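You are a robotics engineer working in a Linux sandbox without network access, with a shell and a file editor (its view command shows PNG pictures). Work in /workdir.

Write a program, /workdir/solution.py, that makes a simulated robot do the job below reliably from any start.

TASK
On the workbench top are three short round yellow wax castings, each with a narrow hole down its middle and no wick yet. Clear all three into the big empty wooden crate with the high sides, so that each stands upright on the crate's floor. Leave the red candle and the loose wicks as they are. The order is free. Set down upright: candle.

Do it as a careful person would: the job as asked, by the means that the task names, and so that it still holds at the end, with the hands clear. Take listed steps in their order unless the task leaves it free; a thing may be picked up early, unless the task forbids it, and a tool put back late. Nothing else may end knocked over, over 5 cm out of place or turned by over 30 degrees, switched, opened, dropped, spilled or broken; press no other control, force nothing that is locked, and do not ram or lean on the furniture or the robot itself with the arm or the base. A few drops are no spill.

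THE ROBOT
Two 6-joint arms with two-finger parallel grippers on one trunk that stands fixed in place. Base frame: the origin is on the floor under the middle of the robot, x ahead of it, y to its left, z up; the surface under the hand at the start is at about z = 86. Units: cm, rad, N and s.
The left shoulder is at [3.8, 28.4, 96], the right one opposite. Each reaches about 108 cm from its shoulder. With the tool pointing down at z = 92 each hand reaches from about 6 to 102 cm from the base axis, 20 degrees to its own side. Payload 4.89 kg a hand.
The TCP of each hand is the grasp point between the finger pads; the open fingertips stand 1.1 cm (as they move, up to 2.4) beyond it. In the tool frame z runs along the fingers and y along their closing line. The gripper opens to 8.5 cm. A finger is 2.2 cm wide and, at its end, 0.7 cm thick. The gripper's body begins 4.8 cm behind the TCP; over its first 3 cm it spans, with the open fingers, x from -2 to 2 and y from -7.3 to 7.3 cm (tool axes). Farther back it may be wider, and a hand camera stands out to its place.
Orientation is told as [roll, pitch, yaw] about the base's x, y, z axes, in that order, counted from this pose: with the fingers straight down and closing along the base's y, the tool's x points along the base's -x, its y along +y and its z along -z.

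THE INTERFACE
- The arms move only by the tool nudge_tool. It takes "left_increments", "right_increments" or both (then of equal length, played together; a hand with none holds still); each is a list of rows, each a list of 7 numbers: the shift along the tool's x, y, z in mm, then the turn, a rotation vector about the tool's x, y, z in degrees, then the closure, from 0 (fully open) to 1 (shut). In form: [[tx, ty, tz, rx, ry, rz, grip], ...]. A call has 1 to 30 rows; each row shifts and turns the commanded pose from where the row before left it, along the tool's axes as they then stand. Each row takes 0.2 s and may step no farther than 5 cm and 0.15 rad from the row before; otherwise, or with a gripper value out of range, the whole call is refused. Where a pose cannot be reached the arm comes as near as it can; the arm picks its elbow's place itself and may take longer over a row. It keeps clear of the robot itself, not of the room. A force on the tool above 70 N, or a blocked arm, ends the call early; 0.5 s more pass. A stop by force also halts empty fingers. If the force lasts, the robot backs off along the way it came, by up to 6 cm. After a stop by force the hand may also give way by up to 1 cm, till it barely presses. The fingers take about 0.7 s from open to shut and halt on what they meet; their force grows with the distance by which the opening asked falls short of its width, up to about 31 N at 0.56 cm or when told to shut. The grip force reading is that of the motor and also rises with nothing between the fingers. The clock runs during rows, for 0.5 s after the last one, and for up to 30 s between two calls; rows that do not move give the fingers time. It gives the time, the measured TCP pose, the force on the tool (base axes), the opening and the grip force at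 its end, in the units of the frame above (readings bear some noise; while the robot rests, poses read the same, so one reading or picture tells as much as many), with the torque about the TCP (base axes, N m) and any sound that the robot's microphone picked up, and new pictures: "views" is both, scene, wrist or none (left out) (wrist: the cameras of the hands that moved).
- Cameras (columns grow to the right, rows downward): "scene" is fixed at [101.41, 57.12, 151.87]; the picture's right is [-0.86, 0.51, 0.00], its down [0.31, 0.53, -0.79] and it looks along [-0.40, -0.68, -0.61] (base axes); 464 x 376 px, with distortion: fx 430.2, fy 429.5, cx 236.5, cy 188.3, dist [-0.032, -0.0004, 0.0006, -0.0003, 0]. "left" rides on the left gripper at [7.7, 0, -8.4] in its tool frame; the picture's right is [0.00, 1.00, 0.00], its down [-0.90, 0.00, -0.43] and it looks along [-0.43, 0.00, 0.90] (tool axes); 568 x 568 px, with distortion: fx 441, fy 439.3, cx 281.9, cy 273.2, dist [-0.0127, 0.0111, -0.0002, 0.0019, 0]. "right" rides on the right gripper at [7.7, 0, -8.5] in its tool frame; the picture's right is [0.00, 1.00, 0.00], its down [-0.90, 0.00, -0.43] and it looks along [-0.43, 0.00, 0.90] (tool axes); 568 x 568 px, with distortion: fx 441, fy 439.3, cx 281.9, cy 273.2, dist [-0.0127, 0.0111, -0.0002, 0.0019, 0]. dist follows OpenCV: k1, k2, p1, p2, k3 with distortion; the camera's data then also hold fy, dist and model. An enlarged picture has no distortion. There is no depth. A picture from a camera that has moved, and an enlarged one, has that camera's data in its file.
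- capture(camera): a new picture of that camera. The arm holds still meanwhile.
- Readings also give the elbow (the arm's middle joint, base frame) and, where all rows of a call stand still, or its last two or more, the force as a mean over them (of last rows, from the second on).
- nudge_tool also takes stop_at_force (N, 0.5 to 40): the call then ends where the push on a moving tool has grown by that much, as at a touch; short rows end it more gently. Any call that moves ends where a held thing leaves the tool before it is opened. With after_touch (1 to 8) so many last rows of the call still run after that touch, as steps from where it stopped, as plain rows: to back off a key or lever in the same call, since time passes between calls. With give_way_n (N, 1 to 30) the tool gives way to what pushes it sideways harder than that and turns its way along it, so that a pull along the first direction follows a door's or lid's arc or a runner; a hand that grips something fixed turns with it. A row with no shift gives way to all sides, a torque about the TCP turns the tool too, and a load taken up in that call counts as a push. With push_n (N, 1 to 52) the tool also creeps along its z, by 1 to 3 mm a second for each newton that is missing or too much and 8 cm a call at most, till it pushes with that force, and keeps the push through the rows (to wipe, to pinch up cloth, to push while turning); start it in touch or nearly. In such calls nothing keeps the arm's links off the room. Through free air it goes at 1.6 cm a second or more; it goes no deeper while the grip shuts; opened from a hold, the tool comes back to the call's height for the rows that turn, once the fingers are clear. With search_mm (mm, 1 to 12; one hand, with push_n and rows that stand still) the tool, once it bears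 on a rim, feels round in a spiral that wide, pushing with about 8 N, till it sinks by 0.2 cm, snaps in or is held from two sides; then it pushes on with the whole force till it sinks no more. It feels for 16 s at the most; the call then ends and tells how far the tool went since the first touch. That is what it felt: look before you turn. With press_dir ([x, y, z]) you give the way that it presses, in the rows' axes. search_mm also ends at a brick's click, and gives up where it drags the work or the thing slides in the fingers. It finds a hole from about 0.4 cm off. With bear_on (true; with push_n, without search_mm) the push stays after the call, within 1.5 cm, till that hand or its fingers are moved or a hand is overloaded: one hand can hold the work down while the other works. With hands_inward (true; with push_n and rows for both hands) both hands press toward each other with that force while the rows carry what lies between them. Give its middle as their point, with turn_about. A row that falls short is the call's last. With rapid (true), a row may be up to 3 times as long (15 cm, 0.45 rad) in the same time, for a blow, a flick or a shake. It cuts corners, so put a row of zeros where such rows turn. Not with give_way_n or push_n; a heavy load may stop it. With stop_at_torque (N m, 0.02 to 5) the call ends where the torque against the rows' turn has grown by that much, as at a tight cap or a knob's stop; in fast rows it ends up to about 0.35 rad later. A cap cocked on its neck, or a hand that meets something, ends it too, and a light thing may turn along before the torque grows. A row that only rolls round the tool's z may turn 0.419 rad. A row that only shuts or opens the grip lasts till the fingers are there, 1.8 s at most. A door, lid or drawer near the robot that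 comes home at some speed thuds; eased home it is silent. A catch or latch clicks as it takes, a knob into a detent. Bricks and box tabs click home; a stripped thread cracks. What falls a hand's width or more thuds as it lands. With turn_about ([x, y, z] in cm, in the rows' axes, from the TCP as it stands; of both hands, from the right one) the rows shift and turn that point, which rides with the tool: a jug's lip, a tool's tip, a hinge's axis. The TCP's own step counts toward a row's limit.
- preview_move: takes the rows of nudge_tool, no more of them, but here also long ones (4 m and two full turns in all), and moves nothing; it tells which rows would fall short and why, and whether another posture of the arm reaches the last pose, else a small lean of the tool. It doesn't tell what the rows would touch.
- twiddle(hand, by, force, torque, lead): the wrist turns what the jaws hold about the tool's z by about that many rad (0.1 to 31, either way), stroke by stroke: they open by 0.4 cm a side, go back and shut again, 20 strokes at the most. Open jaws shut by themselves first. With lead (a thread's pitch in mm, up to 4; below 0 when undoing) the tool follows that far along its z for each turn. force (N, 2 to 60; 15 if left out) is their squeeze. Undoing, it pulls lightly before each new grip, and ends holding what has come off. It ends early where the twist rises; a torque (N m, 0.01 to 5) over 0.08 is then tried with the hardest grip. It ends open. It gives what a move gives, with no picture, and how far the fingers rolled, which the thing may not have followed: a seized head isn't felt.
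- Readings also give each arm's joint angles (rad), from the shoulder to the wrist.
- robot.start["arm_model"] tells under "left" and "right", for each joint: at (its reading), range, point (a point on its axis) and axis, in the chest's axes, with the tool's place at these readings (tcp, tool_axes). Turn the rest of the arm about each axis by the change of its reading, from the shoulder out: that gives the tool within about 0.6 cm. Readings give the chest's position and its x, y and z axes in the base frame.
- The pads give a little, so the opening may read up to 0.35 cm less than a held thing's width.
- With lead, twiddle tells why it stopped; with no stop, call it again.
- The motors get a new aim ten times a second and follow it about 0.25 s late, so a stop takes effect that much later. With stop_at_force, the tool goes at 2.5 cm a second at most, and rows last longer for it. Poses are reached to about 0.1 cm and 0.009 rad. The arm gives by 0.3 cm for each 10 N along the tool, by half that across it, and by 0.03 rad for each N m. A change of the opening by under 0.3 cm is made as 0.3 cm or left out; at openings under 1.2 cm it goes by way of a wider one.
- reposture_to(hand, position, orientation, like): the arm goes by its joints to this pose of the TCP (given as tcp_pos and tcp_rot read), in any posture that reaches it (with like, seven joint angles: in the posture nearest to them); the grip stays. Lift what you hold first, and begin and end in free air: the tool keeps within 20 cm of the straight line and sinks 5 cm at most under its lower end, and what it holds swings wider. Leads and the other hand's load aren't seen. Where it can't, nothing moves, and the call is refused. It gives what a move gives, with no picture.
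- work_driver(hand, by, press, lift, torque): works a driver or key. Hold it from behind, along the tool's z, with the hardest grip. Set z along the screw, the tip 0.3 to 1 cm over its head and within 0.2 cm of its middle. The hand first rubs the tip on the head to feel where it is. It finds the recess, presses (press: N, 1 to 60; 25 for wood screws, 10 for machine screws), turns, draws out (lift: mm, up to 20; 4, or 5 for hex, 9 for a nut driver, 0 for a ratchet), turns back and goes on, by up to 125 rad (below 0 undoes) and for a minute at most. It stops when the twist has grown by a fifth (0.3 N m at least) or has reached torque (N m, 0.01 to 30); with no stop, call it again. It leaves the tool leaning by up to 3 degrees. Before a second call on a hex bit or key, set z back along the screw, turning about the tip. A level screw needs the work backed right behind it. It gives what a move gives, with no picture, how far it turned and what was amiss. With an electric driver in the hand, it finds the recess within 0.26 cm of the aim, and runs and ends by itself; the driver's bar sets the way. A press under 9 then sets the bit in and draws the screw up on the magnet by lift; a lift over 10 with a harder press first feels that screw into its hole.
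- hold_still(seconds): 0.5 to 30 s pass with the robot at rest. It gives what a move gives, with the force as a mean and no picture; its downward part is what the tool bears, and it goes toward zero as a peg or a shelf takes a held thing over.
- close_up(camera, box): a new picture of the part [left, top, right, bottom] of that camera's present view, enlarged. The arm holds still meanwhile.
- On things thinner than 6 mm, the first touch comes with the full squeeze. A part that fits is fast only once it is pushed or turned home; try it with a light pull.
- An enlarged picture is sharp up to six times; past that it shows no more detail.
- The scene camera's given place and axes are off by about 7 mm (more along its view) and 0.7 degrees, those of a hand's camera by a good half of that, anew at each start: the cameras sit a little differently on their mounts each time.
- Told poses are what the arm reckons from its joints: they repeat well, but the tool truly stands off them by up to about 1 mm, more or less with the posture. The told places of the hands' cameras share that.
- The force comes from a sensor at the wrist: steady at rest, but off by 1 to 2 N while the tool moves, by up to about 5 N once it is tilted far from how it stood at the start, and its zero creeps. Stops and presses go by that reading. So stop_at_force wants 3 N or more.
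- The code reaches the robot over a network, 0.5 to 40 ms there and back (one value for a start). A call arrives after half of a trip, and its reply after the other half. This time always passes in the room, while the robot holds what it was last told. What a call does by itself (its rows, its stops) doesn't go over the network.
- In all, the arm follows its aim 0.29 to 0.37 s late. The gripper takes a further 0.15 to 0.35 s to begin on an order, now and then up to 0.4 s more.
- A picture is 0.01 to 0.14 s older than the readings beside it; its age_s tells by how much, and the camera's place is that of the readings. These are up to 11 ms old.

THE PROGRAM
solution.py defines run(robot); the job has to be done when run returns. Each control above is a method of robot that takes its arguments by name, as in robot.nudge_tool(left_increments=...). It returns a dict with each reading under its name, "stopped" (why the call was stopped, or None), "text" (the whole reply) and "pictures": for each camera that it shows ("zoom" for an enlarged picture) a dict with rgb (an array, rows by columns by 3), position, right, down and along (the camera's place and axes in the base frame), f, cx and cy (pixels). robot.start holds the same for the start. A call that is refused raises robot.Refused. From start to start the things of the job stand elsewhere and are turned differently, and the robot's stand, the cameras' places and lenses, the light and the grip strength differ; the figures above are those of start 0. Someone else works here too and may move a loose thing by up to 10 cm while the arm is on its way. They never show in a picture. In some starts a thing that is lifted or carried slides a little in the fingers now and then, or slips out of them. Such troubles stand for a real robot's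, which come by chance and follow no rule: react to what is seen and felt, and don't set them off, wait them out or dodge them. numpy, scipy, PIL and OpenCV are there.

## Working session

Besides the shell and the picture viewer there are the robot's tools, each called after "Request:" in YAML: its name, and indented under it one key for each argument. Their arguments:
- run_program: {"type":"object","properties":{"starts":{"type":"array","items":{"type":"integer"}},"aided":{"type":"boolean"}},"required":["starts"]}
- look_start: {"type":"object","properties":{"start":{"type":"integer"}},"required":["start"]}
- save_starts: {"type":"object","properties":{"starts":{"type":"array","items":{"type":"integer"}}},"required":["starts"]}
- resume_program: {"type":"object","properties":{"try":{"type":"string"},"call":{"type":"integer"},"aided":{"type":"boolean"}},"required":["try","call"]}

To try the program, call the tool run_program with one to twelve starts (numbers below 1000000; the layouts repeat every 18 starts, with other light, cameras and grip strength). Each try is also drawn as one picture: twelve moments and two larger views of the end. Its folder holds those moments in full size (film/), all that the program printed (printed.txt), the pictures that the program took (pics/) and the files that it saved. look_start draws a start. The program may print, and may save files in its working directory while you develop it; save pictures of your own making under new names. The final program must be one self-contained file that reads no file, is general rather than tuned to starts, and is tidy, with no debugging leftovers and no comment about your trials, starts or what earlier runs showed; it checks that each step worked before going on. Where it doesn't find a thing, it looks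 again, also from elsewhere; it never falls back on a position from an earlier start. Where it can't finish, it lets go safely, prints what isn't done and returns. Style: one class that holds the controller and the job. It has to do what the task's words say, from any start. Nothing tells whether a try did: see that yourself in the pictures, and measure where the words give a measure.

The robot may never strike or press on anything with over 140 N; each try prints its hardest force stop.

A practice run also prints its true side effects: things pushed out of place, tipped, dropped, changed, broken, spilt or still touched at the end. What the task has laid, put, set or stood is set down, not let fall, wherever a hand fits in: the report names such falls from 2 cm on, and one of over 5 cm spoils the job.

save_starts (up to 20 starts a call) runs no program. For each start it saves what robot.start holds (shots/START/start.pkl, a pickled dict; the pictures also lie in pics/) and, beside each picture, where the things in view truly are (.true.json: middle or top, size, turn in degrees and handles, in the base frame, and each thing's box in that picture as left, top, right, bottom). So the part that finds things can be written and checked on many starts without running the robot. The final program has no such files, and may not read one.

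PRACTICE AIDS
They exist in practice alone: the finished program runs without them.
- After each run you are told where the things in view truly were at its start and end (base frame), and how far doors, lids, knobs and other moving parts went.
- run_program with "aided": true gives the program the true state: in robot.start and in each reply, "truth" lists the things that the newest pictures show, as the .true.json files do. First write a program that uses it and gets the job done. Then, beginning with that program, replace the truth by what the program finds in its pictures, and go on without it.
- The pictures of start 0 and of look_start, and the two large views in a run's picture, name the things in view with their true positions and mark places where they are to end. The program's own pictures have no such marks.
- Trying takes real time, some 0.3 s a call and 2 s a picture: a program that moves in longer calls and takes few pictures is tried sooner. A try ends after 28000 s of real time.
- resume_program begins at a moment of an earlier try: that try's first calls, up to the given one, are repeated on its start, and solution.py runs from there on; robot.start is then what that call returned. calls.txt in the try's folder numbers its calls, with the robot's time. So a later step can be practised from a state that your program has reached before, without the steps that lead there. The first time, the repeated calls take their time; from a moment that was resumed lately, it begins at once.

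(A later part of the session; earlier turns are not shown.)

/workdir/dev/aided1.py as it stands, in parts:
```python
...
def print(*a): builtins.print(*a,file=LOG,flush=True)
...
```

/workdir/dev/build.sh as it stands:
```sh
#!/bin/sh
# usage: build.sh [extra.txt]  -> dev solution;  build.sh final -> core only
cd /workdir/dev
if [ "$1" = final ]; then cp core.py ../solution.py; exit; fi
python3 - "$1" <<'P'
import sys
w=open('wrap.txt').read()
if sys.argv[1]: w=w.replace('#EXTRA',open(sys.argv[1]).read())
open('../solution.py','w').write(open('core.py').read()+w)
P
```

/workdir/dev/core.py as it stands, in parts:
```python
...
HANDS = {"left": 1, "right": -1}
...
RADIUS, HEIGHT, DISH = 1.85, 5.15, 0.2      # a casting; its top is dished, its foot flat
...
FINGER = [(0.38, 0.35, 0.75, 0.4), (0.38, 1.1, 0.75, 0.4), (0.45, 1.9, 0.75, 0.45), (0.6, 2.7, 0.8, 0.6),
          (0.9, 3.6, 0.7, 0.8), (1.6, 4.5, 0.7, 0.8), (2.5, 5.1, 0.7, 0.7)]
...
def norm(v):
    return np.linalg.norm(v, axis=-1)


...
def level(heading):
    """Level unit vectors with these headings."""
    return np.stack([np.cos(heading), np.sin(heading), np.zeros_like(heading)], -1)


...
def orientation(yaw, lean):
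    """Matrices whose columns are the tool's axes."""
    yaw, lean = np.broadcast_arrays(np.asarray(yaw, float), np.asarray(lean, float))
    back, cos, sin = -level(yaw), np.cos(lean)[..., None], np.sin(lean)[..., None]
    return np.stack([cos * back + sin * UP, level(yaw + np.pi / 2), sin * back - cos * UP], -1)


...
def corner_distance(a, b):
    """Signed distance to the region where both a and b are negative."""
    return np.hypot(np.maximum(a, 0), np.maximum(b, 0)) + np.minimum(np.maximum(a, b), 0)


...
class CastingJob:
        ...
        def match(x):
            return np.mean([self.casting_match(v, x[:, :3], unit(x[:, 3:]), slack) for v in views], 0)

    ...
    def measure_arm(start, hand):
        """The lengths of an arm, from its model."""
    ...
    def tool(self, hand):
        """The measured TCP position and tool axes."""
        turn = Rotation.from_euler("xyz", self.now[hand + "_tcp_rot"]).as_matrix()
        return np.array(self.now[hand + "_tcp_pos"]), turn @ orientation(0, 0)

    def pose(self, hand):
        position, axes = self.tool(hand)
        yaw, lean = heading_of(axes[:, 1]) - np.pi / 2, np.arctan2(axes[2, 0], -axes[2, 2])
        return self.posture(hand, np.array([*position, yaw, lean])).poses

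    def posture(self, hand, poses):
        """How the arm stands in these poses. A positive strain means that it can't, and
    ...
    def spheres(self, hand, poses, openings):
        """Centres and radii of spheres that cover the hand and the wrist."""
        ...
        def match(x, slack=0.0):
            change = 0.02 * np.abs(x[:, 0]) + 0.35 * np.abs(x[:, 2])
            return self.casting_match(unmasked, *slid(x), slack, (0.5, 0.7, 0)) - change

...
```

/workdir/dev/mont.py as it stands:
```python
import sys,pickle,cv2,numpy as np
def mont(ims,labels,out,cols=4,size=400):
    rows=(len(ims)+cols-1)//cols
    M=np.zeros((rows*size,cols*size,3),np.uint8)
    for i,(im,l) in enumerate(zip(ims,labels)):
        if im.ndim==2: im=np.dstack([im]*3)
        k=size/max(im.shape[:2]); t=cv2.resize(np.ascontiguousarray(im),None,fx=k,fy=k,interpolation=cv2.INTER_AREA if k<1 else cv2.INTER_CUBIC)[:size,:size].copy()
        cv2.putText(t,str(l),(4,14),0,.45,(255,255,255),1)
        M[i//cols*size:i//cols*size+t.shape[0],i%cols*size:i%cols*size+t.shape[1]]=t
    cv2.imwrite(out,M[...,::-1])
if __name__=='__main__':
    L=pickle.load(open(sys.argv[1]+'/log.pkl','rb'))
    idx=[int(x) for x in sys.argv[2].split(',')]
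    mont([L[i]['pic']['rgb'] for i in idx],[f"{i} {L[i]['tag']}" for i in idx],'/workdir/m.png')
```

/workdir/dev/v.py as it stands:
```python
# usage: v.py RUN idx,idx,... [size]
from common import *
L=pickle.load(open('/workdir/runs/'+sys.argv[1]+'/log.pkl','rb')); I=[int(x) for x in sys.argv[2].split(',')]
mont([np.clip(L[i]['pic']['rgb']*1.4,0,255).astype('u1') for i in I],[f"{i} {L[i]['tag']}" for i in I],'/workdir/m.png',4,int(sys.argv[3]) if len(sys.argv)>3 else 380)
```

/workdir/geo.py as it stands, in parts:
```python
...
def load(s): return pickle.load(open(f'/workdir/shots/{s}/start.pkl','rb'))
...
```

Request:
resume_program:
  try: "016_start102"
  call: 40

```text
start 102: the program ran to its end; ended at 74 s after 0 calls; force stops 0; side effects: none; picture: runs/018_start102/film.png
truly, at the start (base frame, cm): unwicked candle middle [91.8, 13.0, 89.0], turned -90.0 degrees; wax crate top [41.8, 0.6, 86.3], turned 87.0 degrees; unwicked candle middle [91.4, 7.4, 89.0], turned -59.0 degrees; unwicked candle middle [92.8, -2.0, 89.0], turned -81.0 degrees; nail middle [62.7, 15.8, 90.2], turned -90.0 degrees; nail middle [62.7, 10.2, 90.2], turned -90.0 degrees; nail middle [68.3, 15.8, 90.2], turned -90.0 degrees; first mould cavity middle [62.7, 15.8, 87.1], slid to -0.0 (shut 0.0, open 0.0); kitchen scale tare button middle [59.1, -35.1, 87.9], slid to -0.0 (shut 0.0, open 0.2); silicone candle mould middle [65.5, 13.0, 89.4], turned -90.0 degrees; kitchen scale middle [68.0, -30.0, 86.9], turned -93.0 degrees; third mould cavity middle [68.3, 15.8, 87.1], slid to -0.0 (shut 0.0, open 0.0); wicked tealight cup middle [61.9, -7.3, 87.3], turned -90.0 degrees; wax crate middle [41.8, 0.6, 89.5], turned 87.0 degrees; wicked tealight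 cup middle [68.1, -7.3, 87.3], turned -90.0 degrees; wicked tealight cup middle [61.5, -1.5, 87.3], turned -90.0 degrees
truly, at the end (base frame, cm): unwicked candle middle [93.1, 13.3, 89.0], turned -93.0 degrees; unwicked candle middle [91.4, 7.4, 89.0], turned -59.0 degrees; unwicked candle middle [92.8, -2.0, 89.0], turned -81.0 degrees; nail middle [68.3, 15.8, 90.2], turned -90.0 degrees; waxed wick middle [84.8, 9.5, 86.5], turned -4.0 degrees; third mould cavity middle [68.3, 15.8, 87.1], slid to -0.0 (shut 0.0, open 0.0); silicone candle mould middle [65.5, 13.0, 89.4], turned -90.0 degrees; waxed wick middle [86.8, 9.5, 86.5], turned -9.0 degrees; nail middle [62.7, 15.8, 90.2], turned -90.0 degrees; nail middle [62.7, 10.2, 90.2], turned -90.0 degrees; waxed wick middle [84.8, 2.5, 86.5], turned 6.0 degrees; wooden tray middle [89.0, 6.0, 86.7], turned -92.0 degrees; waxed wick middle [86.8, 2.5, 86.5], turned 1.0 degrees; first mould cavity middle [62.7, 15.8, 87.1], slid to -0.0 (shut 0.0, open 0.0); red candle middle [90.0, 25.0, 89.2], turned -90.0 degrees; wicked tealight cup middle [67.7, -1.5, 87.3], turned -90.0 degrees
truly, parts that move: first mould cavity slides from 0 (shut) to 0 (open) mm: -0 at the start, -0 to -0 on the way, -0 at the end; kitchen scale tare button slides from 0 (shut) to 2 (open) mm: -0 at the start, -0 to -0 on the way, -0 at the end; third mould cavity slides from 0 (shut) to 0 (open) mm: -0 at the start, -0 to -0 on the way, -0 at the end; lighter trigger slides from 0 (shut) to 5 (open) mm: -0 at the start, -0 to -0 on the way, -0 at the end
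clock: 73.6
left_tcp_pos: [77.5, 13.22, 100.19]
left_tcp_rot: [-0.012, 1.009, -1.6]
left_contact_force: [-3.6, -2.8, 1.0]
left_ft_torque: [0.18, -0.29, -0.52]
left_opening: 8.53
left_gripper_force: 0.0
left_joint angles: [0.45, 1.119, 0.0, 0.349, 0.876, 2.447, -0.86]
left_elbow: [40.1, 24.7, 114.6]
right_tcp_pos: [67.96, -43.94, 117.96]
right_tcp_rot: [-0.002, 0.003, -0.005]
right_contact_force: [0.0, -0.5, 0.1]
right_ft_torque: [0.08, 0.01, 0.0]
right_opening: 8.53
right_gripper_force: 0.0
right_joint angles: [-0.248, 0.281, 0.0, 1.154, 1.431, 1.573, -0.244]
right_elbow: [17.6, -44.18, 136.79]
left joints allow a turn about the tool's z of: [2.094, -3.84]
chest position: [-0.0, 0.0, 96.0]
chest axes: [[1.0, -0.0001, 0.0], [0.0001, 1.0, 0.0], [0.0, 0.0, 1.0]]
```

```bash
cd /workdir; python3 - <<'E'
import pickle,glob,numpy as np
s=pickle.load(open(sorted(glob.glob('shots/*/start.pkl'))[0],'rb'))
m=s['arm_model']['left']
for k in m: print(k, np.round(np.array(m[k],float),3).tolist())
E
cat > solution.py <<'E'
def run(robot):
    s = robot.start
    print({k: v for k, v in s.items() if k in ("stopped", "left_tcp_pos", "left_tcp_rot", "left_joint angles", "right_tcp_pos", "right_tcp_rot", "right_joint angles", "clock")}, list(s))
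E
```

```text
at [0.157, -0.012, 0.0, 1.509, 1.497, 1.571, 0.157]
range [[-2.967, 2.967], [-1.658, 1.955], [0.0, 0.0], [0.035, 2.862], [-1.152, 4.765], [-2.967, 2.967], [-3.054, 3.054]]
point [[6.0, 42.0, 0.0], [3.84, 28.37, 0.0], [3.84, 28.37, 0.0], [5.39, 41.39, 42.5], [44.0, 35.28, 45.38], [42.02, 22.73, 45.38], [51.9, 21.17, 35.38]]
axis [[0.0, 0.0, -1.0], [0.156, 0.988, 0.0], [0.0, 0.0, 0.0], [0.156, 0.988, 0.0], [-0.156, -0.988, 0.0], [0.988, -0.156, 0.0], [-0.0, 0.0, 1.0]]
slides [0.0, 0.0, 0.0, 0.0, 0.0, 0.0, 0.0]
tcp [51.9, 21.16, 21.18]
tool_axes [[-1.0, 0.0, -0.0], [0.0, 1.0, -0.0], [0.0, -0.0, -1.0]]
```

Request:
resume_program:
  try: "016_start102"
  call: 54

```text
start 102: the program ran to its end; ended at 96 s after 0 calls; force stops 0; side effects: none; picture: runs/019_start102/film.png
truly, at the start (base frame, cm): unwicked candle middle [91.8, 13.0, 89.0], turned -90.0 degrees; wax crate top [41.8, 0.6, 86.3], turned 87.0 degrees; unwicked candle middle [91.4, 7.4, 89.0], turned -59.0 degrees; unwicked candle middle [92.8, -2.0, 89.0], turned -81.0 degrees; nail middle [62.7, 15.8, 90.2], turned -90.0 degrees; nail middle [62.7, 10.2, 90.2], turned -90.0 degrees; nail middle [68.3, 15.8, 90.2], turned -90.0 degrees; first mould cavity middle [62.7, 15.8, 87.1], slid to -0.0 (shut 0.0, open 0.0); kitchen scale tare button middle [59.1, -35.1, 87.9], slid to -0.0 (shut 0.0, open 0.2); silicone candle mould middle [65.5, 13.0, 89.4], turned -90.0 degrees; kitchen scale middle [68.0, -30.0, 86.9], turned -93.0 degrees; third mould cavity middle [68.3, 15.8, 87.1], slid to -0.0 (shut 0.0, open 0.0); wicked tealight cup middle [61.9, -7.3, 87.3], turned -90.0 degrees; wax crate middle [41.8, 0.6, 89.5], turned 87.0 degrees; wicked tealight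 cup middle [68.1, -7.3, 87.3], turned -90.0 degrees; wicked tealight cup middle [61.5, -1.5, 87.3], turned -90.0 degrees
truly, at the end (base frame, cm): unwicked candle middle [93.1, 13.3, 89.0], turned -93.0 degrees; unwicked candle middle [91.4, 7.4, 89.0], turned -59.0 degrees; unwicked candle middle [92.8, -2.0, 89.0], turned -81.0 degrees; waxed wick middle [84.8, 2.5, 86.5], turned 6.0 degrees; waxed wick middle [86.8, 2.5, 86.5], turned 1.0 degrees; waxed wick middle [84.8, 9.5, 86.5], turned -4.0 degrees; waxed wick middle [86.8, 9.5, 86.5], turned -9.0 degrees; wooden tray middle [89.0, 6.0, 86.7], turned -92.0 degrees; nail middle [68.3, 15.8, 90.2], turned -90.0 degrees; wicked tealight cup middle [67.7, -1.5, 87.3], turned -90.0 degrees; red candle middle [90.0, 25.0, 89.2], turned -90.0 degrees; third mould cavity middle [68.3, 15.8, 87.1], slid to -0.0 (shut 0.0, open 0.0); silicone candle mould middle [65.5, 13.0, 89.4], turned -90.0 degrees; lighter trigger middle [87.8, -15.0, 88.4], slid to -0.0 (shut 0.0, open 0.5); long gas lighter middle [89.5, -15.0, 87.0], turned -90.0 degrees; wicked tealight cup middle [68.1, -7.3, 87.3], turned -90.0 degrees
truly, parts that move: first mould cavity slides from 0 (shut) to 0 (open) mm: -0 at the start, -0 to -0 on the way, -0 at the end; kitchen scale tare button slides from 0 (shut) to 2 (open) mm: -0 at the start, -0 to -0 on the way, -0 at the end; third mould cavity slides from 0 (shut) to 0 (open) mm: -0 at the start, -0 to -0 on the way, -0 at the end; thermometer on-off key slides from 0 (shut) to 1 (open) mm: -0 at the start, -0 to -0 on the way, -0 at the end; lighter trigger slides from 0 (shut) to 5 (open) mm: -0 at the start, -0 to -0 on the way, -0 at the end; thermometer unit key slides from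 0 (shut) to 1 (open) mm: -0 at the start, -0 to -0 on the way, -0 at the end
{'stopped': None, 'clock': 95.5, 'left_tcp_pos': [84.8, 5.4, 99.17], 'left_tcp_rot': [-0.007, 1.082, -2.442], 'left_joint angles': [0.511, 0.958, 0.0, 1.014, 2.546, 2.548, -2.238], 'right_tcp_pos': [68.02, -43.92, 118.01], 'right_tcp_rot': [-0.002, 0.003, -0.005], 'right_joint angles': [-0.248, 0.283, 0.0, 1.15, 1.429, 1.573, -0.244]} ['stopped', 'text', 'clock', 'left_tcp_pos', 'left_tcp_rot', 'left_contact_force', 'left_ft_torque', 'left_opening', 'left_gripper_force', 'left_joint angles', 'left_elbow', 'left hand out of reach, approached as far as the arm can', 'right_tcp_pos', 'right_tcp_rot', 'right_contact_force', 'right_ft_torque', 'right_opening', 'right_gripper_force', 'right_joint angles', 'right_elbow', "left joints allow a turn about the tool's z of", 'chest position', 'chest axes', 'pictures', 'arm_model']
```

```bash
cd /workdir; cat dev/core.py > solution.py; cat >> solution.py <<'E'

def run(robot):
    j = CastingJob.__new__(CastingJob); j.robot = robot; j.now = dict(robot.start); j.crate = None
    j.arms = {h: j.measure_arm(robot.start, h) for h in HANDS}
    print(robot.start['left hand out of reach, approached as far as the arm can'])
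    p0 = j.pose('left'); print(p0, j.posture('left', p0).strain, j.posture('left', p0).excess)
    pos, axes = j.tool('left')
    for dy, lean in [(0, 62), (0, 65), (0, 70), (10, 62), (20, 62), (-10, 62), (-20, 62), (20, 55), (40, 55), (60, 55), (40, 65), (60, 65), (40,50), (60,50)]:
        g = p0.copy(); g[3] += np.radians(dy); g[4] = np.radians(lean)
        rows = []; a = axes
        for t in np.linspace(0, 1, 5)[1:]:
            q = p0 + t * (g - p0); f = orientation(*q[3:])
            rows.append([0, 0, 0, *map(float, Rotation.from_matrix(a.T @ f).as_rotvec(degrees=True)), 0.0]); a = f
        r = robot.preview_move(left_increments=rows)
        print(dy, lean, round(float(j.posture('left', g).excess), 1), r['text'][:260].replace('\n', ' | '))
E
```

```text
(no output)
```

Request:
resume_program:
  try: "016_start102"
  call: 54

```text
start 102: the program ran to its end; ended at 96 s after 14 calls; force stops 0; side effects: none; picture: runs/020_start102/film.png
truly, at the start (base frame, cm): unwicked candle middle [91.8, 13.0, 89.0], turned -90.0 degrees; wax crate top [41.8, 0.6, 86.3], turned 87.0 degrees; unwicked candle middle [91.4, 7.4, 89.0], turned -59.0 degrees; unwicked candle middle [92.8, -2.0, 89.0], turned -81.0 degrees; nail middle [62.7, 15.8, 90.2], turned -90.0 degrees; nail middle [62.7, 10.2, 90.2], turned -90.0 degrees; nail middle [68.3, 15.8, 90.2], turned -90.0 degrees; first mould cavity middle [62.7, 15.8, 87.1], slid to -0.0 (shut 0.0, open 0.0); kitchen scale tare button middle [59.1, -35.1, 87.9], slid to -0.0 (shut 0.0, open 0.2); silicone candle mould middle [65.5, 13.0, 89.4], turned -90.0 degrees; kitchen scale middle [68.0, -30.0, 86.9], turned -93.0 degrees; third mould cavity middle [68.3, 15.8, 87.1], slid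 to -0.0 (shut 0.0, open 0.0); wicked tealight cup middle [61.9, -7.3, 87.3], turned -90.0 degrees; wax crate middle [41.8, 0.6, 89.5], turned 87.0 degrees; wicked tealight cup middle [68.1, -7.3, 87.3], turned -90.0 degrees; wicked tealight cup middle [61.5, -1.5, 87.3], turned -90.0 degrees
truly, at the end (base frame, cm): unwicked candle middle [93.1, 13.3, 89.0], turned -93.0 degrees; unwicked candle middle [91.4, 7.4, 89.0], turned -59.0 degrees; unwicked candle middle [92.8, -2.0, 89.0], turned -81.0 degrees; waxed wick middle [84.8, 2.5, 86.5], turned 6.0 degrees; waxed wick middle [86.8, 2.5, 86.5], turned 1.0 degrees; waxed wick middle [84.8, 9.5, 86.5], turned -4.0 degrees; waxed wick middle [86.8, 9.5, 86.5], turned -9.0 degrees; wooden tray middle [89.0, 6.0, 86.7], turned -92.0 degrees; nail middle [68.3, 10.2, 90.2], turned -90.0 degrees; nail middle [68.3, 15.8, 90.2], turned -90.0 degrees; wicked tealight cup middle [67.7, -1.5, 87.3], turned -90.0 degrees; red candle middle [90.0, 25.0, 89.2], turned -90.0 degrees; third mould cavity middle [68.3, 15.8, 87.1], slid to -0.0 (shut 0.0, open 0.0); silicone candle mould middle [65.5, 13.0, 89.4], turned -90.0 degrees; lighter trigger middle [87.8, -15.0, 88.4], slid to -0.0 (shut 0.0, open 0.5); long gas lighter middle [89.5, -15.0, 87.0], turned -90.0 degrees
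truly, parts that move: first mould cavity slides from 0 (shut) to 0 (open) mm: -0 at the start, -0 to -0 on the way, -0 at the end; kitchen scale tare button slides from 0 (shut) to 2 (open) mm: -0 at the start, -0 to -0 on the way, -0 at the end; third mould cavity slides from 0 (shut) to 0 (open) mm: -0 at the start, -0 to -0 on the way, -0 at the end; lighter trigger slides from 0 (shut) to 5 (open) mm: -0 at the start, -0 to -0 on the way, -0 at the end
row 8 (row 8: the arm would meet the robot's body; short by 1.2 cm and 0.07 rad)
[84.8         5.4        99.17       -2.43581969  1.08201016] -9.064433015773176 -9.064433015773176
0 62 -9.1 every row is in reach
0 65 -9.1 every row is in reach
0 70 -8.8 every row is in reach
10 62 -6.1 every row is in reach
20 62 -2.3 left hand would fall short: row 1, 2, 3, 4 (row 1: the arm would meet the robot's body; short by 0.0 cm and 0.087 rad; another posture of the arm reaches the last pose)
-10 62 -11.6 every row is in reach
-20 62 -14.1 every row is in reach
20 55 -2.1 left hand would fall short: row 1, 2, 3, 4 (row 1: the arm would meet the robot's body; short by 0.0 cm and 0.07 rad; another posture of the arm reaches the last pose)
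40 55 6.2 left hand would fall short: row 1, 2, 3, 4 (row 1: the arm would meet the robot's body; short by 0.0 cm and 0.175 rad; no clear posture reaches the last pose from here; it does with the tool turned by [-0.052, -0.297, -0.436] rad about the base axes)
60 55 13.7 left hand would fall short: row 1, 2, 3, 4 (row 1: the arm would meet the robot's body; short by 0.0 cm and 0.262 rad; no clear posture reaches the last pose from here)
40 65 7.7 left hand would fall short: row 1, 2, 3, 4 (row 1: the arm would meet the robot's body; short by 0.0 cm and 0.175 rad; no clear posture reaches the last pose from here; it does with the tool turned by [-0.384, -0.087, -0.332] rad about the base axes)
60 65 16.1 left hand would fall short: row 1, 2, 3, 4 (row 1: the arm would meet the robot's body; short by 0.0 cm and 0.279 rad; no clear posture reaches the last pose from here)
40 50 5.6 left hand would fall short: row 1, 2, 3, 4 (row 1: the arm would meet the robot's body; short by 0.0 cm and 0.175 rad; no clear posture reaches the last pose from here; it does with the tool turned by [-0.052, -0.332, -0.401] rad about the base axes)
60 50 12.5 left hand would fall short: row 1, 2, 3, 4 (row 1: the arm would meet the robot's body; short by 0.0 cm and 0.262 rad; no clear posture reaches the last pose from here)
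```

```bash
cd /workdir/dev; ./build.sh final; cmp core.py ../solution.py && echo restored; cat t3.py | head -30; cat common.py | head -30
```

```text
restored
from common import *
import time
from types import SimpleNamespace as NS
from core import *
def job(n):
    st=int(n.split('start')[1]); S=pickle.load(open(f'/workdir/shots/{st}/start.pkl','rb')); return CastingJob(NS(start=S))
def setcrate(j,e):
    c=crate(e)
    if c: j.crate=NS(shape=CRATE,pose=np.array([*c['top'][:2],np.radians(c['yaw'])]))
if __name__=='__main__':
  ims=[]
  for n,L in logs():
    j=job(n); out=[]
    for tag in('survey','hover','pre','around','placed'):
        E=[]
        for e in L:
            if e['tag']!=tag: continue
            j.now.update(e['read']); h=e['cam']; v=j.develop(h,e['pic']); tcp,R=j.tool(h)
            c=min([np.array(t['centre']) for t in cands(e) if t['tilt']<10],key=lambda c:np.linalg.norm(c-tcp-[0,0,-1]-({'hover':13,'pre':5}.get(tag,0))*R[:,2]))-[0,0,.025]
            x,sc=j.climb(lambda x:j.casting_match(v,x,np.tile(UP,(len(x),1))),c,[.2,.2,.3],12)
            E.append([(x-c)@v.right,(x-c)@v.down,(x-c)@v.along,sc])
        out.append('%5.2f %5.2f %5.2f|%.2f'%(*np.mean(E,0)[:3],np.min(E,0)[3]))
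    print(n[4:].ljust(8),'  '.join(out))
    if n in('004_start9','004_start12'):
        for tag in('survey','around','gripped','high'):
            e=[e for e in L if e['tag']==tag][0]; j.now.update(e['read']); v=j.develop(e['cam'],e['pic']); im=np.clip(v.rgb*1.5,0,255).astype('u1'); im[...,2][v.maps[...,2]<.5]+=70; ims.append(im)
  mont(ims,range(8),'/workdir/m.png',4,350)
import pickle,glob,cv2,numpy as np,sys
sys.path.insert(0,'/workdir/dev'); sys.path.insert(0,'/workdir')
from mont import mont
def proj(p,P):
    P=np.asarray(P,float)-p['position']
    zz=P@p['along'];x=P@p['right']/zz;y=P@p['down']/zz
    k1,k2,p1,p2,k3=p['dist'];r2=x*x+y*y;f=1+k1*r2+k2*r2*r2
    return np.stack([p['f']*(x*f+2*p1*x*y+p2*(r2+2*x*x))+p['cx'],p['fy']*(y*f+p1*(r2+2*y*y)+2*p2*x*y)+p['cy']],-1)
def logs(pat='00[2-4]_*'):
    for d in sorted(glob.glob('/workdir/runs/'+pat)):
        if d.endswith('003_start5'): continue
        yield d.split('/')[-1],pickle.load(open(d+'/log.pkl','rb'))
def cands(e): return [t for t in e['truth'] if t['name']=='unwicked candle']
def crate(e):
    c=[t for t in e['truth'] if t['name']=='wax crate' and 'top' in t]
    return c[0] if c else None
```

```bash
cd /workdir/dev; cat > t24.py <<'E'
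import pickle, glob, numpy as np
from core import *
s=pickle.load(open(sorted(glob.glob('../shots/*/start.pkl'))[0],'rb'))
j=CastingJob.__new__(CastingJob); j.now=dict(s); j.crate=None; j.arms={h:j.measure_arm(s,h) for h in HANDS}
print(j.arms['left'])
def rep(tag,p,elbow=None):
    p=np.array(p,float); P=j.posture('left',p); ax=orientation(p[3],p[4])
    cam=p[:3]+ax@np.array([8.2,0,-9.5])
    print(tag,'cam->joints',np.round(norm(P.joints-cam),1),'excess',round(float(P.excess),1),'joints',np.round(P.joints[3],1),'cam',np.round(cam,1), 'z.side',round(float(ax[:,2]@level(P.heading+np.pi/2)),2))
rep('40',[77.5,13.22,100.19,-1.6,1.009])
for dy,l in [(0,62),(0,65),(0,70),(10,62),(15,62),(20,62),(-10,62),(-20,62),(5,60),(10,58),(20,55),(10,59),(15,63),(10,63)]:
    rep(f'54 {dy} {l}',[84.8,5.4,99.17,-2.4358+np.radians(dy),np.radians(l)])
E
python3 t24.py
```

```text
namespace(base=array([ 6.  , 42.01, 96.01]), reach=np.float64(81.69862303932247), offset=np.float64(-13.403053), link=np.float64(9.999303999999997), tool=np.float64(24.197350000000004), roll=3.05433)
40 cam->joints [16.8 16.7 10.8  6.8] excess -0.4 joints [ 75.2   8.5 118.5] cam [ 77.4   9.5 112.2] z.side 0.77
54 0 62 cam->joints [16.8 22.  17.8 15.5] excess -9.1 joints [ 67.8   7.3 105.1] cam [ 81.3   2.5 110.9] z.side 0.83
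54 0 65 cam->joints [16.8 22.1 18.  15.7] excess -9.1 joints [ 67.7   6.8 103.5] cam [ 80.9   2.1 110.6] z.side 0.85
54 0 70 cam->joints [16.8 22.4 18.3 16.1] excess -8.8 joints [ 67.9   6.  100.7] cam [ 80.1   1.4 110.1] z.side 0.89
54 10 62 cam->joints [16.8 20.9 16.2 13.2] excess -6.1 joints [ 69.6   5.3 107.5] cam [ 81.9   1.9 110.9] z.side 0.87
54 15 62 cam->joints [16.8 20.2 15.2 11.8] excess -4.4 joints [ 70.9   4.4 109.1] cam [ 82.2   1.7 110.9] z.side 0.88
54 20 62 cam->joints [16.8 19.5 14.1 10.4] excess -2.3 joints [ 72.4   3.4 110.7] cam [ 82.6   1.5 110.9] z.side 0.88
54 -10 62 cam->joints [16.8 22.7 19.1 17.6] excess -11.6 joints [ 66.4   9.8 103.5] cam [ 80.9   3.1 110.9] z.side 0.75
54 -20 62 cam->joints [16.8 23.  20.3 19.5] excess -14.1 joints [ 65.2  12.7 102.6] cam [ 80.5   3.8 110.9] z.side 0.64
54 5 60 cam->joints [16.8 21.5 17.  14.3] excess -7.6 joints [ 68.7   6.6 107.1] cam [ 81.9   2.5 111. ] z.side 0.84
54 10 58 cam->joints [16.8 20.9 16.1 13.1] excess -5.9 joints [ 69.9   6.  109.3] cam [ 82.4   2.5 111.2] z.side 0.83
54 20 55 cam->joints [16.8 19.6 14.3 10.8] excess -2.1 joints [ 72.8   4.7 112.9] cam [ 83.3   2.7 111.3] z.side 0.82
54 10 59 cam->joints [16.8 20.9 16.1 13.1] excess -6.0 joints [ 69.8   5.8 108.9] cam [ 82.3   2.4 111.1] z.side 0.84
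54 15 63 cam->joints [16.8 20.2 15.2 11.8] excess -4.4 joints [ 70.8   4.2 108.7] cam [ 82.1   1.5 110.8] z.side 0.89
54 10 63 cam->joints [16.8 21.  16.2 13.2] excess -6.2 joints [ 69.6   5.1 107.1] cam [ 81.8   1.7 110.8] z.side 0.88
```

```bash
cd /workdir/dev; cat > t25.py <<'E'
import pickle, glob, numpy as np
from core import *
s=pickle.load(open(sorted(glob.glob('../shots/*/start.pkl'))[0],'rb'))
m=s['arm_model']['left']
def fk(q):
    pts=[np.array(p,float) for p in m['point']]+[np.array(m['tcp'],float)]; ax=[np.array(a,float) for a in m['axis']]; T=np.array(m['tool_axes'],float)
    for i in range(7):
        if norm(ax[i])<.5: continue
        R=Rotation.from_rotvec(ax[i]*(q[i]-m['at'][i])).as_matrix()
        for k in range(i+1,8): pts[k]=pts[i]+R@(pts[k]-pts[i])
        for k in range(i+1,7): ax[k]=R@ax[k]
        T=R@T
    return np.array(pts)+[0,0,96],T
for q in ([0.45, 1.119, 0.0, 0.349, 0.876, 2.447, -0.86],[0.511, 0.958, 0.0, 1.014, 2.546, 2.548, -2.238]):
    P,T=fk(q); print(np.round(P,1)); print('cam',np.round(P[-1]+T@[8.2,0,-9.5],1))
E
python3 t25.py; cd ..; python3 - <<'E'
import json,glob,numpy as np
for s,lo,hi in ((102,30,90),(106,60,112)):
  for f in sorted(glob.glob(f'/workdir/runs/016_start{s}/pics/*.json')):
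    n=int(f.split('/')[-1][:3])
    if lo<=n<=hi and 'zoom' not in f:
        d=json.load(open(f)); print(s,f.split('/')[-1],np.round(d['position'],1),np.round(d['along'],2))
E
```

```text
[[  6.   42.   96. ]
 [ -0.   29.6  96. ]
 [ -0.   29.6  96. ]
 [ 40.1  24.7 114.5]
 [ 75.2   7.8 118.6]
 [ 69.7  -3.7 118.6]
 [ 77.3   1.2 107.7]
 [ 77.5  13.2 100.1]]
cam [ 77.5   9.5 112.1]
[[  6.   42.   96. ]
 [ -0.8  30.   96. ]
 [ -0.8  30.   96. ]
 [ 36.   24.4 120.4]
 [ 67.5   6.7 105.1]
 [ 61.2  -4.3 105.1]
 [ 75.3  -2.7 105.9]
 [ 84.8   5.5  99.2]]
cam [ 81.4   2.5 110.9]
102 030_left.json [ 40.8  -2.6 130.1] [-0.02  0.1  -1.  ]
102 032_left.json [ 59.3 -23.6 125.8] [-0.02  0.1  -0.99]
102 035_left.json [ 64.4  -2.  126. ] [-0.04  0.07 -1.  ]
102 037_left.json [ 59.4  28.8 126.2] [-0.05  0.09 -1.  ]
102 040_left.json [ 84.3  -0.3 119.8] [-0.05  0.09 -0.99]
102 044_right.json [ 84.8 -24.  120. ] [-0.03 -0.09 -1.  ]
102 048_left.json [ 86.4  20.  120.1] [-0.05  0.08 -1.  ]
102 054_left.json [ 39.3  -3.3 130. ] [-0.01 -0.09 -1.  ]
102 056_left.json [ 41.7   0.7 130. ] [-0.06 -0.08 -1.  ]
102 059_left.json [ 56.1 -21.4 126. ] [-0.09 -0.02 -1.  ]
102 061_left.json [ 59.3  -3.6 126.1] [-0.08 -0.05 -1.  ]
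102 064_left.json [ 61.2  28.8 126.1] [-0.04 -0.09 -1.  ]
102 066_left.json [ 81.7  -6.  120. ] [-0.09 -0.01 -1.  ]
102 070_left.json [ 42.5  -0.3 130. ] [-0.06 -0.07 -1.  ]
102 073_left.json [ 61.  -22.4 126.2] [-0.09  0.01 -1.  ]
102 075_left.json [ 65.3  -2.9 126. ] [-0.09 -0.03 -1.  ]
102 078_left.json [ 67.2  26.2 126. ] [-0.04 -0.09 -1.  ]
102 080_left.json [ 79.9   4.8 120. ] [-0.08 -0.06 -1.  ]
102 082_left.json [ 82.    3.  109.6] [ 0.38  0.36 -0.85]
102 086_left.json [ 79.4  20.3 109. ] [ 0.6  -0.31 -0.73]
106 060_right.json [ 86.3  -6.1 105.9] [ 0.05  0.07 -1.  ]
106 063_right.json [ 86.4  -6.2 100.8] [ 0.04  0.07 -1.  ]
106 069_right.json [ 43.1  -3.  129.9] [ 0.04 -0.09 -1.  ]
106 072_right.json [ 34.8 -17.  130.1] [ 0.04 -0.08 -1.  ]
106 074_right.json [ 65.8 -22.1 126. ] [ 0.05 -0.08 -1.  ]
106 077_right.json [ 59.1   1.1 125.8] [ 0.06 -0.09 -0.99]
106 079_right.json [ 58.   25.1 126. ] [-0.02 -0.09 -1.  ]
106 082_right.json [ 85.8   4.3 119.8] [-0.06 -0.07 -1.  ]
106 084_right.json [ 72.3 -16.1 109.4] [ 0.42  0.32 -0.85]
106 087_right.json [ 83.9 -22.2 108.8] [ 0.03  0.64 -0.77]
106 094_right.json [ 31.4  -5.  129.9] [-0.    0.1  -0.99]
106 097_right.json [ 35.2 -16.8 129.9] [ 0.09  0.01 -1.  ]
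106 099_right.json [ 65.3 -14.3 126.1] [ 0.07 -0.06 -1.  ]
106 101_right.json [ 55.3  -8.4 125.9] [ 0.09 -0.05 -0.99]
106 104_right.json [ 66.8  20.4 126. ] [-0.04 -0.08 -1.  ]
106 106_right.json [ 80.3   1.  119.9] [-0.05 -0.08 -1.  ]
106 109_right.json [ 78.2 -20.8 109. ] [ 0.28  0.61 -0.74]
106 112_right.json [ 71.1  -0.7 108.8] [ 0.7  -0.32 -0.63]
```

View /workdir/runs/020_start102/film.png

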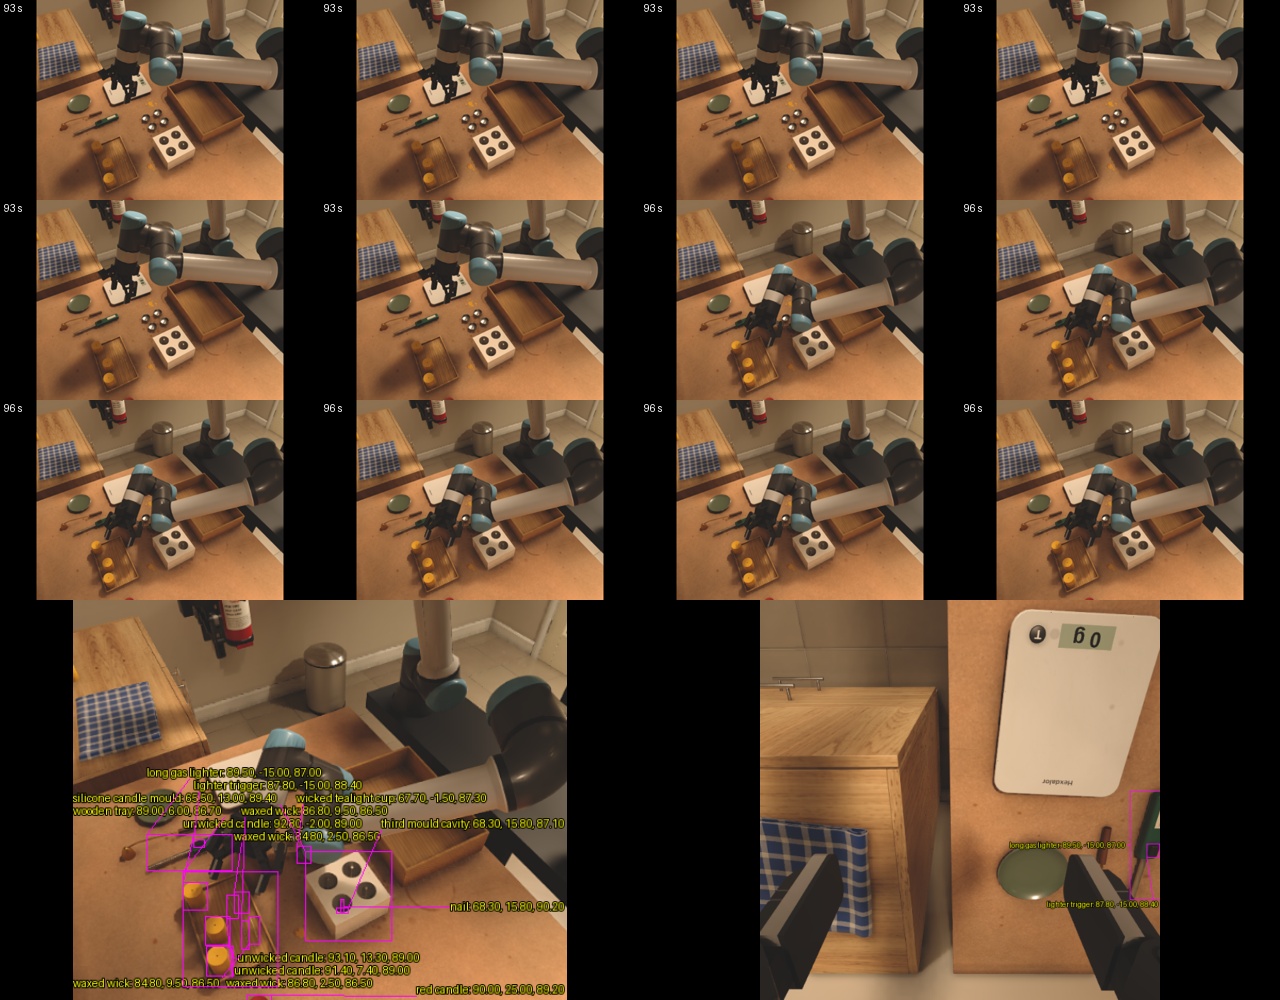

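```bash
cd /workdir/dev; cat > t26.py <<'E'
import pickle, glob, re, numpy as np
from core import *
s=pickle.load(open(sorted(glob.glob('../shots/*/start.pkl'))[0],'rb'))
j=CastingJob.__new__(CastingJob); j.now=dict(s); j.crate=None; j.arms={h:j.measure_arm(s,h) for h in HANDS}
R=[]
for f in sorted(glob.glob('../runs/01*/log.txt')+glob.glob('../runs/00[89]*/log.txt')):
    L=open(f).read().split('\n')
    for i,l in enumerate(L):
        m=re.match(r'  go (\w+) (\[.*?\]) at (\[.*?\])',l)
        if not m: continue
        p=np.array(eval(m[3]),float); p[3:]=np.radians(p[3:]); P=j.posture(m[1],p); ax=orientation(*p[3:])
        zs=-np.sign(j.arms[m[1]].offset)*ax[:,2]@level(P.heading+np.pi/2)
        short='fell short' in L[i+1]
        R.append((round(float(zs),2),round(float(P.poses[3]-P.heading),2),m[1],m[3],short,f.split('/')[2]))
R=sorted(set(R),reverse=True); print(len(R))
for r in R[:25]: print(r)
print('short:'); [print(r) for r in R if r[4]]
E
python3 t26.py; sed -n 98,125p ../runs/017_start108/log.txt | grep -A1 "LOOK" | grep truth | cut -c1-200; grep "^PICK" ../runs/017_start108/log.txt
```

```text
3235
(0.84, 1.5, 'right', '[73.7, 0.2, 98.9, 123.0, 57.0]', False, '011_start4')
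(0.84, 1.5, 'right', '[73.7, 0.2, 98.4, 123.0, 57.0]', False, '011_start4')
(0.84, -1.62, 'left', '[81.5, 1.0, 98.5, -126.0, 57.0]', False, '012_start7')
(0.83, 1.7, 'right', '[78.2, 3.5, 98.9, 134.0, 57.0]', False, '013_start32')
(0.83, 1.7, 'right', '[78.2, 3.5, 98.4, 134.0, 57.0]', False, '013_start32')
(0.81, 1.85, 'right', '[77.7, 4.8, 98.9, 143.0, 57.0]', False, '017_start106')
(0.81, 1.85, 'right', '[77.7, 4.7, 98.5, 143.0, 57.0]', False, '017_start106')
(0.81, -1.84, 'left', '[83.7, 5.0, 98.4, -135.0, 57.0]', False, '017_start102')
(0.79, 1.07, 'right', '[43.3, -13.0, 98.4, 106.0, 65.0]', False, '015_start41')
(0.76, 1.65, 'right', '[44.9, -29.8, 100.0, 119.0, 50.0]', False, '011_start7')
(0.76, 1.65, 'right', '[44.9, -29.7, 99.0, 119.0, 50.0]', False, '011_start7')
(0.76, 1.65, 'right', '[44.9, -29.7, 89.0, 119.0, 50.0]', False, '011_start7')
(0.76, 1.65, 'right', '[44.8, -29.9, 94.0, 119.0, 50.0]', False, '011_start7')
(0.76, 1.42, 'right', '[40.1, -20.9, 100.6, 120.0, 50.0]', False, '011_start7')
(0.75, -1.11, 'left', '[46.7, 0.4, 98.4, -114.0, 57.0]', False, '012_start4')
(0.71, 1.18, 'right', '[75.7, -17.2, 98.5, 90.0, 50.0]', False, '010_start4')
(0.69, 1.14, 'right', '[76.2, -17.4, 98.5, 87.0, 50.0]', False, '010_start4')
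(0.67, -2.22, 'left', '[80.5, 0.7, 98.4, -158.0, 57.0]', False, '017_start102')
(0.64, 1.56, 'right', '[75.9, -27.5, 93.6, 103.0, 40.0]', False, '010_start4')
(0.64, 1.55, 'right', '[75.9, -27.6, 99.1, 102.0, 40.0]', False, '010_start4')
(0.64, 1.55, 'right', '[75.8, -27.6, 88.7, 102.0, 40.0]', False, '010_start4')
(0.64, 1.55, 'right', '[75.8, -27.5, 99.1, 102.0, 40.0]', False, '010_start4')
(0.64, 1.43, 'right', '[74.1, -19.4, 100.1, 102.0, 40.0]', False, '010_start4')
(0.64, 0.79, 'right', '[36.6, -9.3, 98.5, 95.0, 65.0]', False, '015_start41')
(0.63, 1.35, 'right', '[81.0, -13.0, 99.2, 100.0, 40.0]', False, '011_start9')
short:
(0.36, 1.67, 'right', '[38.9, 20.3, 116.3, 154.0, 21.0]', True, '010_start4')
(0.16, 2.29, 'right', '[35.5, 24.7, 117.8, 190.0, 12.0]', True, '010_start4')
(0.16, 2.28, 'right', '[35.5, 24.8, 117.9, 189.0, 12.0]', True, '010_start4')
   truth [([96.8, 8.0, 89.0], 0), ([96.4, 2.4, 89.0], 0), ([42.5, 6.5, 89.0], 0)]
   truth [([96.8, 8.0, 89.0], 0), ([96.4, 2.4, 89.0], 0), ([42.5, 6.5, 89.0], 0)]
   truth [([96.8, 8.0, 89.0], 0), ([96.4, 2.4, 89.0], 0), ([42.5, 6.5, 89.0], 0)]
   truth [([96.8, 8.0, 89.0], 0), ([96.4, 2.4, 89.0], 0), ([42.5, 6.5, 89.0], 0)]
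PICK left [95.1, -4.3, 89.8, 110.0, 45.0] 5.8 merit 1.01 leeway [0.79]
PICK left [96.2, 2.8, 89.8, 110.0, 40.0] 5.8 merit 0.78 leeway [0.48]
PICK left [96.6, 8.3, 90.3, 120.0, 30.0] 5.8 merit 1.2 leeway [0.89]
PICK left [96.2, 2.7, 89.8, 140.0, 30.0] 5.8 merit 1.45 leeway [1.08]
```

```bash
cd /workdir/dev; python3 v.py 017_start108 12,13,8,9 380
```

```text
(no output)
```

View /workdir/m.png

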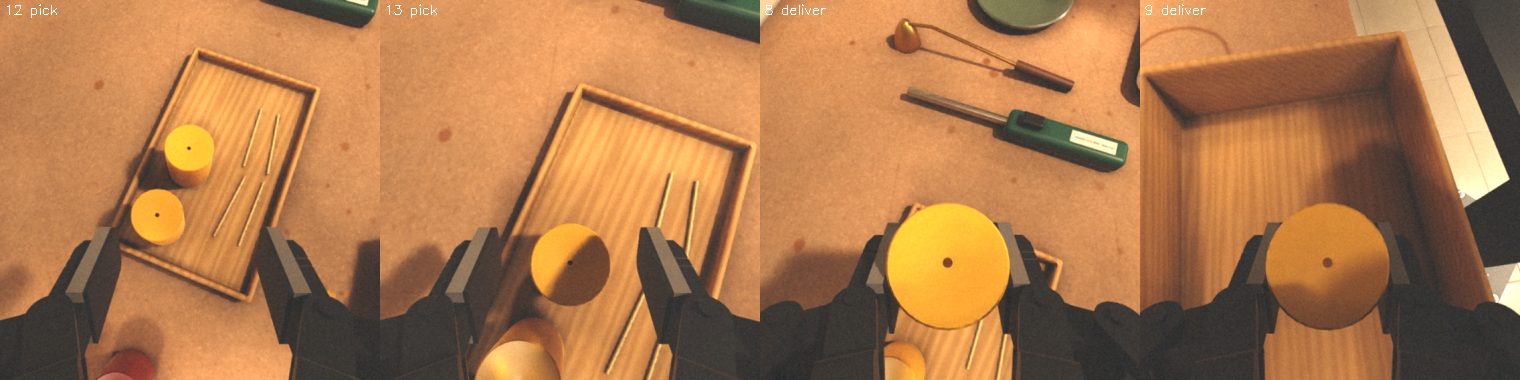

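```bash
cd /workdir/dev; cat > t27.py <<'E'
import pickle, glob, re, numpy as np, core
from core import *
s=pickle.load(open(sorted(glob.glob('../shots/*/start.pkl'))[0],'rb'))
j=CastingJob.__new__(CastingJob); j.now=dict(s); j.crate=None; j.arms={h:j.measure_arm(s,h) for h in HANDS}
OLD=[(0.38, 0.35, 0.75, 0.4), (0.38, 1.1, 0.75, 0.4), (0.45, 1.9, 0.75, 0.45), (0.6, 2.7, 0.8, 0.6),(0.9, 3.6, 0.7, 0.8), (1.6, 4.5, 0.7, 0.8), (2.5, 5.1, 0.7, 0.7)]
NEW=OLD+[(0.75,4.3,1.35,0.65),(0.3,5.4,1.3,0.75),(-0.3,6.6,1.3,0.85)]
R=[]
for f in sorted(glob.glob('../runs/01*/log.txt')+glob.glob('../runs/00[89]*/log.txt')):
    L=open(f).read().split('\n'); truth=None; op=None
    for i,l in enumerate(L):
        if l.startswith('   truth'): truth=eval(l[9:])
        if l.startswith('PICK'): op=float(re.match(r'PICK \w+ \[.*?\] ([\d.]+)',l)[1])
        if l.startswith(('DELIVER','SURVEY')): op=None
        m=re.match(r'  go (\w+) (\[.*?\]) at (\[.*?\])',l)
        if not (m and op and truth): continue
        p=np.array(eval(m[2]),float); p[3:]=np.radians(p[3:])
        if p[2]>92: continue
        C=sorted([np.array(c) for c,t in truth if t<5],key=lambda c:norm(c-p[:3]))
        C=[c for c in C if norm((c-p[:3])[:2])>2.5]
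        if not C: continue
        out=[]
        for F in (OLD,NEW):
            core.FINGER[:]=F; ce,r=j.spheres(m[1],p,[op])
            out.append(round(float(min((corner_distance(np.abs(ce[:,2]-c[2])-HEIGHT/2,norm((ce-c)[:,:2])-RADIUS)-r).min() for c in C)),2))
        R.append((out[1],out[0],'TOUCH' if 'stopped' in l else '',m[2],f.split('/')[2]))
R.sort(); print(len(R))
for r in R[:16]: print(r)
print([r for r in R if r[2]])
E
python3 t27.py
```

```text
207
(-0.72, 0.75, 'TOUCH', '[96.3, 2.8, 89.8, 110.0, 40.0]', '017_start108')
(-0.2, 1.25, '', '[86.5, -2.4, 89.4, 110.0, 30.0]', '014_start32')
(-0.18, 0.79, '', '[95.3, -4.6, 89.8, 110.0, 45.0]', '017_start108')
(-0.13, 1.3, '', '[86.1, -8.1, 89.4, 110.0, 30.0]', '014_start32')
(-0.06, 0.79, '', '[95.2, -4.8, 89.8, 110.0, 45.0]', '015_start36')
(0.19, 1.19, '', '[95.4, -4.6, 90.2, 110.0, 45.0]', '008_start0')
(0.38, 1.34, '', '[86.5, -2.4, 90.2, 110.0, 30.0]', '013_start32')
(0.55, 0.55, '', '[81.0, -13.1, 90.3, -140.0, 0.0]', '010_start9')
(0.56, 0.56, '', '[81.3, -2.8, 89.4, -140.0, 30.0]', '014_start5')
(0.59, 0.59, '', '[96.6, 8.1, 89.8, 130.0, 30.0]', '015_start36')
(0.62, 0.62, '', '[81.3, -2.9, 90.2, -140.0, 30.0]', '008_start5')
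(0.62, 0.62, '', '[81.3, -2.9, 90.2, -140.0, 30.0]', '009_start5')
(0.63, 1.71, '', '[86.5, 12.6, 90.2, 70.0, 30.0]', '009_start17')
(0.66, 1.68, '', '[91.4, 2.5, 90.2, 120.0, 30.0]', '013_start28')
(0.67, 1.78, '', '[81.5, 7.5, 90.2, 70.0, 30.0]', '013_start24')
(0.73, 0.73, '', '[86.3, -7.8, 89.4, -130.0, 30.0]', '014_start16')
[(-0.72, 0.75, 'TOUCH', '[96.3, 2.8, 89.8, 110.0, 40.0]', '017_start108'), (8.91, 8.91, 'TOUCH', '[57.8, -0.1, 89.5, -180.0, 25.0]', '015_start44'), (12.68, 12.68, 'TOUCH', '[50.8, -2.9, 89.9, 40.0, 20.0]', '011_start3')]
```

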